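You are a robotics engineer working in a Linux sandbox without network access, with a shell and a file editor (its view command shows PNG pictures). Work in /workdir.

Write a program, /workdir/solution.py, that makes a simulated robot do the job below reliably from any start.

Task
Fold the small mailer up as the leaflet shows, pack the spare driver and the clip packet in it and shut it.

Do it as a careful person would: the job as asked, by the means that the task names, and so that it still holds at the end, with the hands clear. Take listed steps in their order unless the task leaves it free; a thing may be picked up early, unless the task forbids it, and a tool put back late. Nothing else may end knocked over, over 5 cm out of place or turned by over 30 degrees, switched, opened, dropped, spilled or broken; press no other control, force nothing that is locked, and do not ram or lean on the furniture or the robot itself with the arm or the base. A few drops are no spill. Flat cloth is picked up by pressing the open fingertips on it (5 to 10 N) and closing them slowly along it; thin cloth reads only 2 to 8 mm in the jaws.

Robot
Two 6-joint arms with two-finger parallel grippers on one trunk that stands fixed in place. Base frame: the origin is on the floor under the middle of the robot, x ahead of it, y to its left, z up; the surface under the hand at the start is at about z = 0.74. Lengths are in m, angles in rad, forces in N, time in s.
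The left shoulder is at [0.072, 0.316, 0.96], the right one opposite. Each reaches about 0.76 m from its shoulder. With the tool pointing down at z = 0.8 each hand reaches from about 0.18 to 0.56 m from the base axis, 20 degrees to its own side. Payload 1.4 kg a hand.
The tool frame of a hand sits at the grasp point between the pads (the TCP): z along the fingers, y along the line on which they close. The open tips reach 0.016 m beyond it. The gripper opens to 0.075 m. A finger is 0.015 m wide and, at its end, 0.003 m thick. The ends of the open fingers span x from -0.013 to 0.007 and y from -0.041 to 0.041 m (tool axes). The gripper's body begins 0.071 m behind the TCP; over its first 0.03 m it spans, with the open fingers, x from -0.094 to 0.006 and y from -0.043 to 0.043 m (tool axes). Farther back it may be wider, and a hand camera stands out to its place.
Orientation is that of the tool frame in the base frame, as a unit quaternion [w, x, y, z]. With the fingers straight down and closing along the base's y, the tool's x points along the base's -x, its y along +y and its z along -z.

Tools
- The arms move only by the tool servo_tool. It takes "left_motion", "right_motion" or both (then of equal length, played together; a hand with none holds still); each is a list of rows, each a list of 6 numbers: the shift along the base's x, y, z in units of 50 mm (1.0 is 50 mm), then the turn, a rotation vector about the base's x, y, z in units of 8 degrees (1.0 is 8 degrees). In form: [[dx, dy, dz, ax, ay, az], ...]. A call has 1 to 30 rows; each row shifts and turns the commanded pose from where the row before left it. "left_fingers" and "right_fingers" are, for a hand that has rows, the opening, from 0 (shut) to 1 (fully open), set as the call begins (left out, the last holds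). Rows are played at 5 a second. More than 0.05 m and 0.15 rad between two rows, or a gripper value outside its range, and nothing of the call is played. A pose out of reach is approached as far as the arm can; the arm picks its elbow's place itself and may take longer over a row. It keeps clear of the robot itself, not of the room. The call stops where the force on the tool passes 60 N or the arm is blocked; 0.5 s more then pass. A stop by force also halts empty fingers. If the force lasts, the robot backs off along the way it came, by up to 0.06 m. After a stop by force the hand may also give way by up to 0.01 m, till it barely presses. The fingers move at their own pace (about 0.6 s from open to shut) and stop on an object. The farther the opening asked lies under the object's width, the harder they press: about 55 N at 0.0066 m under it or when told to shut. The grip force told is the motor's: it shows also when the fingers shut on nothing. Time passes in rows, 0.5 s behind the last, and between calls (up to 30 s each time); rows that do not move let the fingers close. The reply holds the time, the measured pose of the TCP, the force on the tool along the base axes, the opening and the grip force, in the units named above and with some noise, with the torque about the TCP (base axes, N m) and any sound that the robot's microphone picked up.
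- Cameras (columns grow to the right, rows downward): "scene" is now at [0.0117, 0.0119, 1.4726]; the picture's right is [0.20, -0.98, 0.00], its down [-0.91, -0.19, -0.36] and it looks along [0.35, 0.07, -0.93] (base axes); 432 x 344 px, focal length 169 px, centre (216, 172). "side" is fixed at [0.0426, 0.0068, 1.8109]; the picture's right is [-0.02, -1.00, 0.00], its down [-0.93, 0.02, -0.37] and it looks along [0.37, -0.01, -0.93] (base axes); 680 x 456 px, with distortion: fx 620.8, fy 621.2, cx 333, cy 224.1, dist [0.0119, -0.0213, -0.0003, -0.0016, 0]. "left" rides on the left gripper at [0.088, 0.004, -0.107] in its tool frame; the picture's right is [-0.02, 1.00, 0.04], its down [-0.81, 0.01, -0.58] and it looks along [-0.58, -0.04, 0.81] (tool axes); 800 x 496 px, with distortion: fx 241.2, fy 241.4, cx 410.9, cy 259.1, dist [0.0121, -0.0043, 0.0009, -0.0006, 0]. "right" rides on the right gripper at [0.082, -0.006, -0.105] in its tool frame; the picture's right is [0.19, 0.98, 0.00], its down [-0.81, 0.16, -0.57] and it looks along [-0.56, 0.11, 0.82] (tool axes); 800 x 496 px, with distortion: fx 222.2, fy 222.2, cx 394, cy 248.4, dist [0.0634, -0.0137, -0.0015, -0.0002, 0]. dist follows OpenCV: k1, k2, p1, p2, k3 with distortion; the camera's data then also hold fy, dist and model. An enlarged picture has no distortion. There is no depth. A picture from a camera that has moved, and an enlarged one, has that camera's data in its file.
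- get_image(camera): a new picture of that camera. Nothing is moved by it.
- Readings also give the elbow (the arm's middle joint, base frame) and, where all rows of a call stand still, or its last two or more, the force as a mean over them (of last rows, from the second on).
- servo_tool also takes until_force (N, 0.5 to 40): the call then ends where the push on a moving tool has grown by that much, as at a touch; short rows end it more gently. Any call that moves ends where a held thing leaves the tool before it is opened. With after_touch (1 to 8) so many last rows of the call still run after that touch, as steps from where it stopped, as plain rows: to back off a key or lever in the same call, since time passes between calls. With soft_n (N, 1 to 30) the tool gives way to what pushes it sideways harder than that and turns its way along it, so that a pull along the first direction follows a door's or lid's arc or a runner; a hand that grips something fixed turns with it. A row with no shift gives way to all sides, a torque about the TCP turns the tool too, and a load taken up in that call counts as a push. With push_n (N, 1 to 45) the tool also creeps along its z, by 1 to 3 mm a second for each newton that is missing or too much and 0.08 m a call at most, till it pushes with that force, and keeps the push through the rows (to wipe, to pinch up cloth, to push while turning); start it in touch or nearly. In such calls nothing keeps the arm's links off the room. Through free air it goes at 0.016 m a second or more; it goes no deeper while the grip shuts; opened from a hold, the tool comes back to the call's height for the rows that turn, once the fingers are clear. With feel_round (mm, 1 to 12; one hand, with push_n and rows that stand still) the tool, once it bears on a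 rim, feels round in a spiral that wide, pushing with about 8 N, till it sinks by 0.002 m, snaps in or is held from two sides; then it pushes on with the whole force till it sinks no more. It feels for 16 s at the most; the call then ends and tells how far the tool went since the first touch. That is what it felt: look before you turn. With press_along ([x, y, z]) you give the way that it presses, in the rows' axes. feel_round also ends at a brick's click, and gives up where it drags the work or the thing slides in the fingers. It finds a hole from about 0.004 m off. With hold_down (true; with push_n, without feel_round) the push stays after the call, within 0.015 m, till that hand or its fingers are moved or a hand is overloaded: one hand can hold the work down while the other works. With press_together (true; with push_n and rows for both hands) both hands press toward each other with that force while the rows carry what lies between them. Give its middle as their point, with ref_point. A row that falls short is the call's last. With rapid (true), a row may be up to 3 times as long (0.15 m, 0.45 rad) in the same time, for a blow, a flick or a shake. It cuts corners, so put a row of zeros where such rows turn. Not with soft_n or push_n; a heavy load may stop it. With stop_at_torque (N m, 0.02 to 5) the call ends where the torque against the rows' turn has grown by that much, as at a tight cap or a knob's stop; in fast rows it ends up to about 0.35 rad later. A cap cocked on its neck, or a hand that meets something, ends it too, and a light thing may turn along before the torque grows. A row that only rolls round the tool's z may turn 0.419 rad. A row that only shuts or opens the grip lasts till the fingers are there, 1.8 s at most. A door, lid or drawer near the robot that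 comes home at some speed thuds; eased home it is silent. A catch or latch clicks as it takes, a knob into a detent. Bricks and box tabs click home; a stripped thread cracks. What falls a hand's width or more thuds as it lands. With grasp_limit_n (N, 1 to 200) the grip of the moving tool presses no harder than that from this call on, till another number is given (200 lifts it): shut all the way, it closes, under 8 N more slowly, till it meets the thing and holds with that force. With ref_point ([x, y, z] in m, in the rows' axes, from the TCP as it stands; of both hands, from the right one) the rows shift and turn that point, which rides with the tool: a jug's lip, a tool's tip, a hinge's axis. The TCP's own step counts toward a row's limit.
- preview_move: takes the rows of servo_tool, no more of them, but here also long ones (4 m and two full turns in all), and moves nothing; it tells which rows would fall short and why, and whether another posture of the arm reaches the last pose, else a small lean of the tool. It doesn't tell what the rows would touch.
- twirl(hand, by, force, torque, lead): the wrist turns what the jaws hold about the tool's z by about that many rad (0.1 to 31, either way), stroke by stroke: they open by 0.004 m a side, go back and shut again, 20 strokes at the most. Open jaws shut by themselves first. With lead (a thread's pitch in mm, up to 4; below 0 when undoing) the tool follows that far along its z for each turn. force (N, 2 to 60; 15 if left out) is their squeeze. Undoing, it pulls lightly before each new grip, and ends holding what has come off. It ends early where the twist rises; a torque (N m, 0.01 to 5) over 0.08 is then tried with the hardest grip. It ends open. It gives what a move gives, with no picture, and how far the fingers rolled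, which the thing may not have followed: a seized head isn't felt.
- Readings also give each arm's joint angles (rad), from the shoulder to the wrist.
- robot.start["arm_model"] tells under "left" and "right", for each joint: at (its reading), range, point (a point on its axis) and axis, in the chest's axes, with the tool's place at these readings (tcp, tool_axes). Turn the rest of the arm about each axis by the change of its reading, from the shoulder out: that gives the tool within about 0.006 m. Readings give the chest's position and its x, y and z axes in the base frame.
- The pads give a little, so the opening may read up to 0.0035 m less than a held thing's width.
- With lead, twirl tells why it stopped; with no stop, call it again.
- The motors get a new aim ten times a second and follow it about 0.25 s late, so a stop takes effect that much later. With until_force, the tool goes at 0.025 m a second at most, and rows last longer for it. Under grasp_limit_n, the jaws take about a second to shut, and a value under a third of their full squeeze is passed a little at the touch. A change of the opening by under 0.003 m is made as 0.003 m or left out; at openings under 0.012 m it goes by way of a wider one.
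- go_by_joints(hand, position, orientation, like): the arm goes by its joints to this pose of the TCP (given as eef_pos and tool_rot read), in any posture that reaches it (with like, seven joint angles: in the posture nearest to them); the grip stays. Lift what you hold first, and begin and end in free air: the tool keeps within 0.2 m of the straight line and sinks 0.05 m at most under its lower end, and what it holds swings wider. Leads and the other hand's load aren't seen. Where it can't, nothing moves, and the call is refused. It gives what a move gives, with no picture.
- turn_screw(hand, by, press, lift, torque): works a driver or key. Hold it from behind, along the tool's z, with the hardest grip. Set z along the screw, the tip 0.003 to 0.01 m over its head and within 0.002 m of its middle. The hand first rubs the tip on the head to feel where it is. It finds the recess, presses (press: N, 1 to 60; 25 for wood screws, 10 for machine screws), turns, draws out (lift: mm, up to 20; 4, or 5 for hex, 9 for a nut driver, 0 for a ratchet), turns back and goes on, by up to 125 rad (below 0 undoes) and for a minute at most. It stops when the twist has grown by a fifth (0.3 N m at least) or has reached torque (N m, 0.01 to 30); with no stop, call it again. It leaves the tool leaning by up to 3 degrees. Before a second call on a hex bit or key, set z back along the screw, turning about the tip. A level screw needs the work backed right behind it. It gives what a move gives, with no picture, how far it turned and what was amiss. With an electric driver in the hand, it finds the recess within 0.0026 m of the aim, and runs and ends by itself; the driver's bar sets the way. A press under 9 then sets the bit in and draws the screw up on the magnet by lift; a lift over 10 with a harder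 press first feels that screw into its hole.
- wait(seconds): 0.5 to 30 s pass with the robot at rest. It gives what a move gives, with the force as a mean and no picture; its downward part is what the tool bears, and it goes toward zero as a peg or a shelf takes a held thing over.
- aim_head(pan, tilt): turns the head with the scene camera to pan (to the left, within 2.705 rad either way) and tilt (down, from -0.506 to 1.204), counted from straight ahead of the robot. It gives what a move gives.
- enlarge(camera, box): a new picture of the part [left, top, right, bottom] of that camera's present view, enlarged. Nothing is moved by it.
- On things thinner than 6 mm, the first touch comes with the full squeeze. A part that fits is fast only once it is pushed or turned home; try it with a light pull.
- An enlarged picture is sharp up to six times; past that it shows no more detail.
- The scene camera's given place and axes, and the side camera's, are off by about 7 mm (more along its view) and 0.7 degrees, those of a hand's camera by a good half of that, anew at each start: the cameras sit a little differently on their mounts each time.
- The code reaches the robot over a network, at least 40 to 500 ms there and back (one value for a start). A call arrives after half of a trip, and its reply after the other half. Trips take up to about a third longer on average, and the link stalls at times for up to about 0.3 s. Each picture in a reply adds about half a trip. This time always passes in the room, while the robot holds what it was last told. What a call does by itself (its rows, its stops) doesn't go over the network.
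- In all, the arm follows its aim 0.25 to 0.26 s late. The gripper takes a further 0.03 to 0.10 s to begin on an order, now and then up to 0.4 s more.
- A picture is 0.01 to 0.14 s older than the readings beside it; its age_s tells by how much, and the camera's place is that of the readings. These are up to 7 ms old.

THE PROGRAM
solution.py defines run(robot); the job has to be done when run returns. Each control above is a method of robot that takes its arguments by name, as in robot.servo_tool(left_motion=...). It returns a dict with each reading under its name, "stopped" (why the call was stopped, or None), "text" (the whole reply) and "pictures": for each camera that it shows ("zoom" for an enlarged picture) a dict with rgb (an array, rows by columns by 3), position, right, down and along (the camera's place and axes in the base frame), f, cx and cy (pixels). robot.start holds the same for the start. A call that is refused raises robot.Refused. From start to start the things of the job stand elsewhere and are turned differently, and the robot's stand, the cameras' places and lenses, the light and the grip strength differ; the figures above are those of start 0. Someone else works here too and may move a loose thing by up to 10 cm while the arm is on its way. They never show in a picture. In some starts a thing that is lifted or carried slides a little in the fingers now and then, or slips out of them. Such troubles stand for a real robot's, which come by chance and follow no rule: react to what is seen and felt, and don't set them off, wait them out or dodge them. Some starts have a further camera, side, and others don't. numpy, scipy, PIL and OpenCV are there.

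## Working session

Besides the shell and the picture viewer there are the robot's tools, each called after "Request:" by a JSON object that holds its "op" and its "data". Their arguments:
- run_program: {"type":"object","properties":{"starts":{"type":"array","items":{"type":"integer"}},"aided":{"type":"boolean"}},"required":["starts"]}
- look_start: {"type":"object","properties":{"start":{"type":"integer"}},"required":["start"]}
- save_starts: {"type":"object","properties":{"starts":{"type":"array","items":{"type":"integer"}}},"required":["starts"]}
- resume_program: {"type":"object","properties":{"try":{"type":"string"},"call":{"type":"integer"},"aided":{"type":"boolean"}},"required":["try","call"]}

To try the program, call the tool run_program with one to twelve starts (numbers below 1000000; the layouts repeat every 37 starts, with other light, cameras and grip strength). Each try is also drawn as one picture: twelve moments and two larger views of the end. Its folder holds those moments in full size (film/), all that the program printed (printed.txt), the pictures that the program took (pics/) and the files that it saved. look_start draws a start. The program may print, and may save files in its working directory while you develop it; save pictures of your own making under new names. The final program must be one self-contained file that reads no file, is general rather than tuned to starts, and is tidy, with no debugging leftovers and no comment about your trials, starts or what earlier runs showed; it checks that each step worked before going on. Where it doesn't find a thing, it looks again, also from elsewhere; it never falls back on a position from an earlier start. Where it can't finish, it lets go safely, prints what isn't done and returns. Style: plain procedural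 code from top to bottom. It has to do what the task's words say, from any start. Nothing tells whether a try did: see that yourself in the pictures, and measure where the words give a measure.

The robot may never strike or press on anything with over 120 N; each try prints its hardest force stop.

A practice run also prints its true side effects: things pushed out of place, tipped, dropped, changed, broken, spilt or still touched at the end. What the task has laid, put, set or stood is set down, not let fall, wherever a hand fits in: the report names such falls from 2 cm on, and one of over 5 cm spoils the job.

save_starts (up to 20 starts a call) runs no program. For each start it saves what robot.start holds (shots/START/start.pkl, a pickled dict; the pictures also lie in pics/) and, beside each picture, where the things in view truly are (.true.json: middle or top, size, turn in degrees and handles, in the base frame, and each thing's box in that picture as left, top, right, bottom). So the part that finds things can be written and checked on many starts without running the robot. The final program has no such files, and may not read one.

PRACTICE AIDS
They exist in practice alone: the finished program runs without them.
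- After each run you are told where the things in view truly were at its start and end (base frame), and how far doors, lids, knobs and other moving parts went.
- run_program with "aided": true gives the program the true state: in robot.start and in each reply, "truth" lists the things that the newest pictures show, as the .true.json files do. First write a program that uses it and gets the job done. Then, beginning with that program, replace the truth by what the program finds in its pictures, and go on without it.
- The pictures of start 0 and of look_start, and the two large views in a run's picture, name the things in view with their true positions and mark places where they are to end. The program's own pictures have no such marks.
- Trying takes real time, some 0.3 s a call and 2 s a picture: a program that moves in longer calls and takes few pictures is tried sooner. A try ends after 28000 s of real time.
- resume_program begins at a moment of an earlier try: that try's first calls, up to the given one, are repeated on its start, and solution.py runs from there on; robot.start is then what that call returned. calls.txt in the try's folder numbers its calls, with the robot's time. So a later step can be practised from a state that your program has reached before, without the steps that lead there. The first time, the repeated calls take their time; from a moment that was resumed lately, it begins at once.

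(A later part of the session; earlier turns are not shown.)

```bash
cd /workdir; ls src dev; wc -l src/* dev/*.py; cat src/a_arm.py
```

```text
dev:
clear.py
dry.py
e1.py
e2.py
e3.py
e4.py
e5.py
e6.py
e7.py
e8.py
e9.py
ecal.py
f1.py
f10.py
f11.py
f12.py
f13.py
f14.py
f15.py
f16.py
f17.py
f18.py
f2.py
f3.py
f4.py
f5.py
f6.py
f7.py
f8.py
f9.py
g1.py
g2.py
g3.py
geo.py
k1.py
k1_4.pkl
k2.py
k3.py
kin.py
l.sh
last.sh
lay.py
lib0.py
mail.py
mk.sh
mont.py
ov.py
p1.py
p2.py
p3.py
p4.py
plan.py
rect.py
st.py
st.sh
st14.py
st16.py
st6.py
steps.py
tips.py
util.py
vis0.py

src:
a_arm.py
b_model.py
c_see.py
t_survey.py
   318 src/a_arm.py
    60 src/b_model.py
   337 src/c_see.py
    20 src/t_survey.py
    22 dev/clear.py
    22 dev/dry.py
    21 dev/e1.py
    13 dev/e2.py
    25 dev/e3.py
    19 dev/e4.py
    31 dev/e5.py
    21 dev/e6.py
    25 dev/e7.py
    21 dev/e8.py
    18 dev/e9.py
    37 dev/ecal.py
    20 dev/f1.py
    11 dev/f10.py
    31 dev/f11.py
    16 dev/f12.py
    11 dev/f13.py
     6 dev/f14.py
     5 dev/f15.py
    10 dev/f16.py
     3 dev/f17.py
     3 dev/f18.py
    20 dev/f2.py
    19 dev/f3.py
    28 dev/f4.py
    29 dev/f5.py
    11 dev/f6.py
    23 dev/f7.py
    13 dev/f8.py
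    26 dev/f9.py
    15 dev/g1.py
     7 dev/g2.py
    12 dev/g3.py
    14 dev/geo.py
    17 dev/k1.py
    34 dev/k2.py
    11 dev/k3.py
   172 dev/kin.py
    12 dev/lay.py
    70 dev/lib0.py
    39 dev/mail.py
    14 dev/mont.py
     7 dev/ov.py
     8 dev/p1.py
     7 dev/p2.py
     8 dev/p3.py
    21 dev/p4.py
    29 dev/plan.py
    27 dev/rect.py
     1 dev/st.py
     1 dev/st14.py
     1 dev/st16.py
     1 dev/st6.py
   186 dev/steps.py
    27 dev/tips.py
    17 dev/util.py
    66 dev/vis0.py
  2119 total
"""Fold the small mailer, pack the spare driver and the clip packet in it, and shut it.

Lengths are in mm and forces in N. Angles are in degrees, joint angles in rad.
The mailer's frame lies in the middle of its floor, with y toward the lid and z up.
Each fold is written for one side; with S['flip'] set it is mirrored and the hands swap roles.
"""
from itertools import product

import cv2
import numpy as np
from numpy.linalg import inv, norm
from scipy.ndimage import map_coordinates
from scipy.optimize import least_squares
from scipy.spatial.transform import Rotation

S = {}  # what is known at present: readings, calibration, the mailer's pose and its folds


# ---------------------------------------------------------------- geometry

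def sin(a):
    return np.sin(np.radians(a))


def cos(a):
    return np.cos(np.radians(a))


def bearing(v):
    return np.degrees(np.arctan2(v[1], v[0]))


def pose(p, R=np.eye(3)):
    T = np.eye(4)
    T[:3, :3], T[:3, 3] = R, p
    return T


def rot(v):
    """Rotation matrix of a rotation vector in rad."""
    return cv2.Rodrigues(np.array(v, float))[0]


def rotvec(R):
    return Rotation.from_matrix(R).as_rotvec()


def frame(p=(0, 0, 0), rx=0, ry=0, rz=0):
    """Pose at p, turned by a rotation vector in degrees."""
    return pose(p, rot(np.radians([rx, ry, rz])))


def twist(x):
    return pose(x[:3], rot(x[3:]))


def apply(T, points):
    return np.asarray(points) @ T[:3, :3].T + T[:3, 3]


# ---------------------------------------------------------------- the arms

L, R = 'left', 'right'
SIDE = {L: 1, R: -1}
OTHER = {L: R, R: L}
TIP = 17.5  # from the TCP to the fingertips
WRIST = np.array([44, 0, 166.2])  # from the wrist to the TCP, in tool axes
LIMITS = np.array([[-2.58, 2.58], [-1.53, 2.05], [0.40, 3.05], [-1.53, 1.53], [-1.53, 1.53], [-2.05, 2.05]])
STIFFNESS = np.array([80, 80, 80, 10, 10, 10.])  # N m / rad, of the motors
FLEX = np.array([.001, .001, .0018, .0055, .0055, .0055])  # rad / N m, which the motors don't read
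# An arm's calibration: 6 joint offsets, its mount's pose, 4 joints' sag, and its camera's pose.
CAL_MEAN = np.r_[np.zeros(12), FLEX[1:5], np.zeros(6)]
CAL_SPREAD = np.r_[[.012] * 3, [.035] * 3, [5] * 3, [.007] * 3, .001, .001, .003, .003, [4] * 3, [.006] * 3]


def chain(h, q):
    """The TCP's pose at joint angles q, with a point on each joint's axis and the axes."""
    shoulder = np.array([60, 300 * SIDE[h], 960.])
    turned = rot([0, 0, q[0]])
    out, across, up = turned.T
    forearm = q[1] + q[2] - .2402
    p1 = shoulder + 20 * out
    p2 = p1 + 264 * (np.sin(q[1]) * out + np.cos(q[1]) * up)
    p3 = p2 + 252.3 * (np.sin(forearm) * out + np.cos(forearm) * up)
    pitched = turned @ rot([0, q[1] + q[2] + q[3], 0])
    p4 = p3 + 74 * pitched[:, 2]
    tool = pitched @ rot([q[4], 0, 0]) @ rot([0, 0, q[5]])
    return (pose(p4 + tool @ WRIST, tool), np.array([shoulder, p1, p2, p3, p4, p4]),
            np.array([up, across, across, across, pitched[:, 0], tool[:, 2]]))


def joints(h, T):
    """The joint angles that bring the TCP to T."""
    w = apply(T, -WRIST) - [60, 300 * SIDE[h], 960]
    swing = np.arctan2(w[1], w[0])
    tool = rot([0, 0, -swing]) @ T[:3, :3]
    pitch = np.arctan2(tool[0, 2], tool[2, 2]) % (2 * np.pi)
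    r, z = np.hypot(w[0], w[1]) - 20 - 74 * np.sin(pitch), w[2] - 74 * np.cos(pitch)
    bend = np.arccos(np.clip((r * r + z * z - 264 ** 2 - 252.3 ** 2) / (2 * 264 * 252.3), -1, 1))
    lift = np.arctan2(r, z) - np.arctan2(252.3 * np.sin(bend), 264 + 252.3 * np.cos(bend))
    return np.array([swing, lift, bend + .2402, pitch - lift - bend - .2402,
                     -np.arcsin(np.clip(tool[1, 2], -1, 1)), np.arctan2(tool[1, 0], tool[1, 1])])


def margin(h, T):
    """How far, in rad, the joints stay from their limits at T."""
    q = joints(h, T)
    return min((q - LIMITS[:, 0]).min(), (LIMITS[:, 1] - q).min())


def posture(h, T):
    """The joint angles at T, and the torques of the arm's own weight on the joints."""
    q = joints(h, T)
    _, P, axes = chain(h, q)
    motor = P[4] + 40 * axes[5]
    middles = np.array([(P[1] + P[2]) / 2, (P[2] + P[3]) / 2, (P[3] + P[4]) / 2, motor, .7 * motor + .3 * T[:3, 3]])
    weights = 9.8 * np.array([1.3, 1, .45, .4, .6])
    torques = np.zeros(6)
    for j in range(1, 6):
        moment = weights[j - 1:] @ (middles[j - 1:] - P[j]) / 1000
        torques[j] = moment[0] * axes[j, 1] - moment[1] * axes[j, 0]
    return q, torques


def true_pose(h, q, torques, cal):
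    """Where the TCP truly is when the motors read q."""
    mount = pose([60, 300 * SIDE[h], 920])
    bent = q + cal[:6] + np.r_[0, cal[12:16], 0] * torques
    return mount @ twist(cal[6:12]) @ inv(mount) @ chain(h, bent)[0]


def reading(h):
    return pose(1000 * np.array(S['reply'][h + '_eef_pos']),
                Rotation.from_quat(np.roll(S['reply'][h + '_tool_rot'], -1)).as_matrix())


def hand_pose(h):
    """Where the TCP truly is now, with the arm bent by what it presses on."""
    q, torques = posture(h, reading(h))
    return true_pose(h, q - FLEX * STIFFNESS * (joints(h, S['cmd'][h]) - q), torques, S['cal'][h])


# ---------------------------------------------------------------- moving
# A waypoint is a 4 x 6 array: the TCP's pose, the force to exert and the point where it acts.

def at(p, camera, lean_x=0, lean_y=0, finger=0, force=(0, 0, 0)):
    """Waypoint with a fingertip at p. The hand's camera is on the side with the given bearing, the
    wrist leans toward x and y, and finger tells how far along the tool's y that fingertip is."""
    T = frame(p, -lean_y, lean_x) @ frame(rz=camera) @ frame(rx=180) @ pose([0, -finger, -TIP])
    return np.c_[T, [*force, 0], [*p, 1]]


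def loaded(way, force, point=None):
    """The same waypoint with another force."""
    return np.c_[way[:, :4], [*force, 0], way[:, 5] if point is None else [*point, 1]]


def pressed(way, force):
    return loaded(way, [0, 0, -force])


def raised(way, height):
    return pose([0, 0, height]) @ pressed(way, 0)


def drawn(way, distance):
    """The waypoint drawn back along the fingers."""
    return pose(-distance * way[:3, 2]) @ pressed(way, 0)


def mirrored(way):
    return np.diag([-1., 1, 1, 1]) @ way @ np.diag([1., -1, 1, 1, 1, 1])


def command(h, way):
    """The pose to command so that the soft arm comes to the waypoint and exerts its force."""
    T = goal = way[:, :4]
    for _ in range(3):
        q, torques = posture(h, T)
        T = chain(h, q)[0] @ inv(true_pose(h, q, torques, S['cal'][h])) @ goal
    q = joints(h, T)
    _, P, axes = chain(h, q)
    point = apply(T @ inv(goal), way[:3, 5])
    q = q + np.cross(axes, point - P) @ way[:3, 4] / 1000 * (1 / STIFFNESS + FLEX)
    return chain(h, np.clip(q, *LIMITS.T))[0]


def call(name, **args):
    reply = getattr(S['robot'], name)(**args)
    if 'left_eef_pos' in reply:
        S['reply'] = reply
    S['clicks'] += reply['text'].count('click')
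    return reply


def play(goals, step, turn_step, still, args):
    """Send the rows that lead each hand through its commanded poses. Returns why it ended early, or ''."""
    rows = {h: [] for h in goals}
    for i in range(max(map(len, goals.values()))):
        shifts = {}
        for h, poses in goals.items():
            start, end = S['cmd'][h], poses[min(i, len(poses) - 1)]
            shifts[h] = np.r_[end[:3, 3] - start[:3, 3], np.degrees(rotvec(end[:3, :3] @ start[:3, :3].T))]
            S['cmd'][h] = end
        n = 1 + int(max(max(norm(d[:3]) / step, norm(d[3:]) / turn_step) for d in shifts.values()))
        for h, d in shifts.items():
            rows[h] += [(d / n / [50, 50, 50, 8, 8, 8]).tolist()] * n
    rows = {h + '_motion': own + [[0] * 6] * still for h, own in rows.items()}
    for first in range(0, max(map(len, rows.values())), 30):
        reply = call('servo_tool', **{key: own[first:first + 30] for key, own in rows.items()}, **args)
        if reply['stopped'] or 'out of reach' in reply['text']:
            S['cmd'].update({h: reading(h) for h in (SIDE if reply['stopped'] else goals)})
            return reply['stopped'] or 'a pose is out of reach'
    return ''


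def go(paths, jaws=None, grip=None, step=30, turn_step=7, still=0):
    """Move the hands through waypoints in the base frame. jaws holds openings, grip limits their force."""
    args = {h + '_fingers': min(gap / 75, 1) for h, gap in (jaws or {}).items()}
    if grip:
        args['grasp_limit_n'] = grip
    goals = {h: [command(h, way) for way in np.reshape(path, (-1, 4, 6))] for h, path in paths.items()}
    ends = {h: [goals[h][-1] if h in goals else S['cmd'][h]] for h in SIDE}
    for _ in range(3):
        why = play(goals, step, turn_step, still, args)
        if 'left the tool' not in why:
            break
        goals = ends  # card that gives way in the jaws also ends a call, and both hands slacken
    if why:
        raise InterruptedError(why)


def who(role):
    return OTHER[role] if S['flip'] else role


def placed(path):
    """Waypoints given in the mailer's frame, in the base frame."""
    return S['box'] @ (mirrored(np.array(path)) if S['flip'] else np.array(path))


def act(role, path, jaws=None, other=None, **args):
    """Move one hand, and with other the second one too, through waypoints in the mailer's frame."""
    h = who(role)
    paths = {h: placed(path)} if other is None else {h: placed(path), OTHER[h]: placed(other)}
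    go(paths, None if jaws is None else {h: jaws}, **args)


def act_both(path, jaws=None, **args):
    """Move the two hands as mirror images of each other."""
    go({who(L): placed(path), who(R): placed(mirrored(np.array(path)))},
       None if jaws is None else {L: jaws, R: jaws}, **args)


def fingertip(role, finger=0):
    """Where a fingertip is now, in the mailer's frame."""
    return apply(inv(S['box']) @ hand_pose(who(role)), [0, -finger if S['flip'] else finger, TIP])


def gap(h):
    return 1000 * S['reply'][h + '_finger_gap']


def wait(seconds):
    call('wait', seconds=seconds)


def hold_down(role, way, force):
    """Set a fingertip on the card and keep pressing."""
    act(role, [drawn(way, 30), drawn(way, 7)], jaws=0)
    act(role, [way, pressed(way, 3)], step=6)
    act(role, [pressed(way, force * k / 3) for k in (1, 2, 3)], step=15)


def ease_off(role, way, force, distance):
    """End what hold_down began and draw the hand back."""
    act(role, [pressed(way, f) for f in (force * 2 / 3, force / 3, 3)], step=20)
    act(role, [pressed(way, -3), raised(drawn(way, distance), 10)], step=12)


def trim(h):
    """In free air the readings show what is being commanded; keep the own count in line with them."""
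    error = inv(S['cmd'][h]) @ reading(h)
    if norm(error[:3, 3]) > 12 or norm(rotvec(error[:3, :3])) > .04:
        S['trims'][h] = 0
    S['trims'][h] = min(S['trims'][h] + 1, 8)
    S['cmd'][h] = S['cmd'][h] @ twist(np.r_[error[:3, 3], rotvec(error[:3, :3])] / S['trims'][h])


def swing_to(h, way):
    """Waypoints along a straight line to way, turning the wrist the way round that its joints allow."""
    start = hand_pose(h)
    q0, q1 = joints(h, start), joints(h, way)
    poses = [pose(start[:3, 3] * (1 - t) + way[:3, 3] * t, chain(h, q0 * (1 - t) + q1 * t)[0][:3, :3])
             for t in (1 / 3, 2 / 3)]
    return [T @ inv(way[:, :4]) @ way for T in poses] + [way]


def stand_by(place=(330, 340, 170), camera=125):
    """Bring both hands, open, to their own sides, with their cameras toward the middle."""
    x, y, z = place
    go({h: swing_to(h, at([x, s * y, S['table'] + z], s * camera)) for h, s in SIDE.items()},
       {L: 75, R: 75}, grip=200, step=40, still=1)
    for h in SIDE:
        trim(h)


def let_go():
    """Take the force off both hands, open them and draw them back and up."""
    ways = {h: hand_pose(h) @ inv(at([0, 0, 0], 0)[:, :4]) @ at([0, 0, 0], 0) for h in SIDE}
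    jaws = {h: gap(h) + 25 if gap(h) > 1 else 0 for h in SIDE}
    for (back, up), h in product(((0, 0), (60, 10), (60, 70)), SIDE):
        try:
            go({h: raised(drawn(ways[h], back), up)}, {h: jaws[h]}, grip=200, step=15, still=2)
        except (InterruptedError, S['robot'].Refused):
            continue
        if back:
            trim(h)
```

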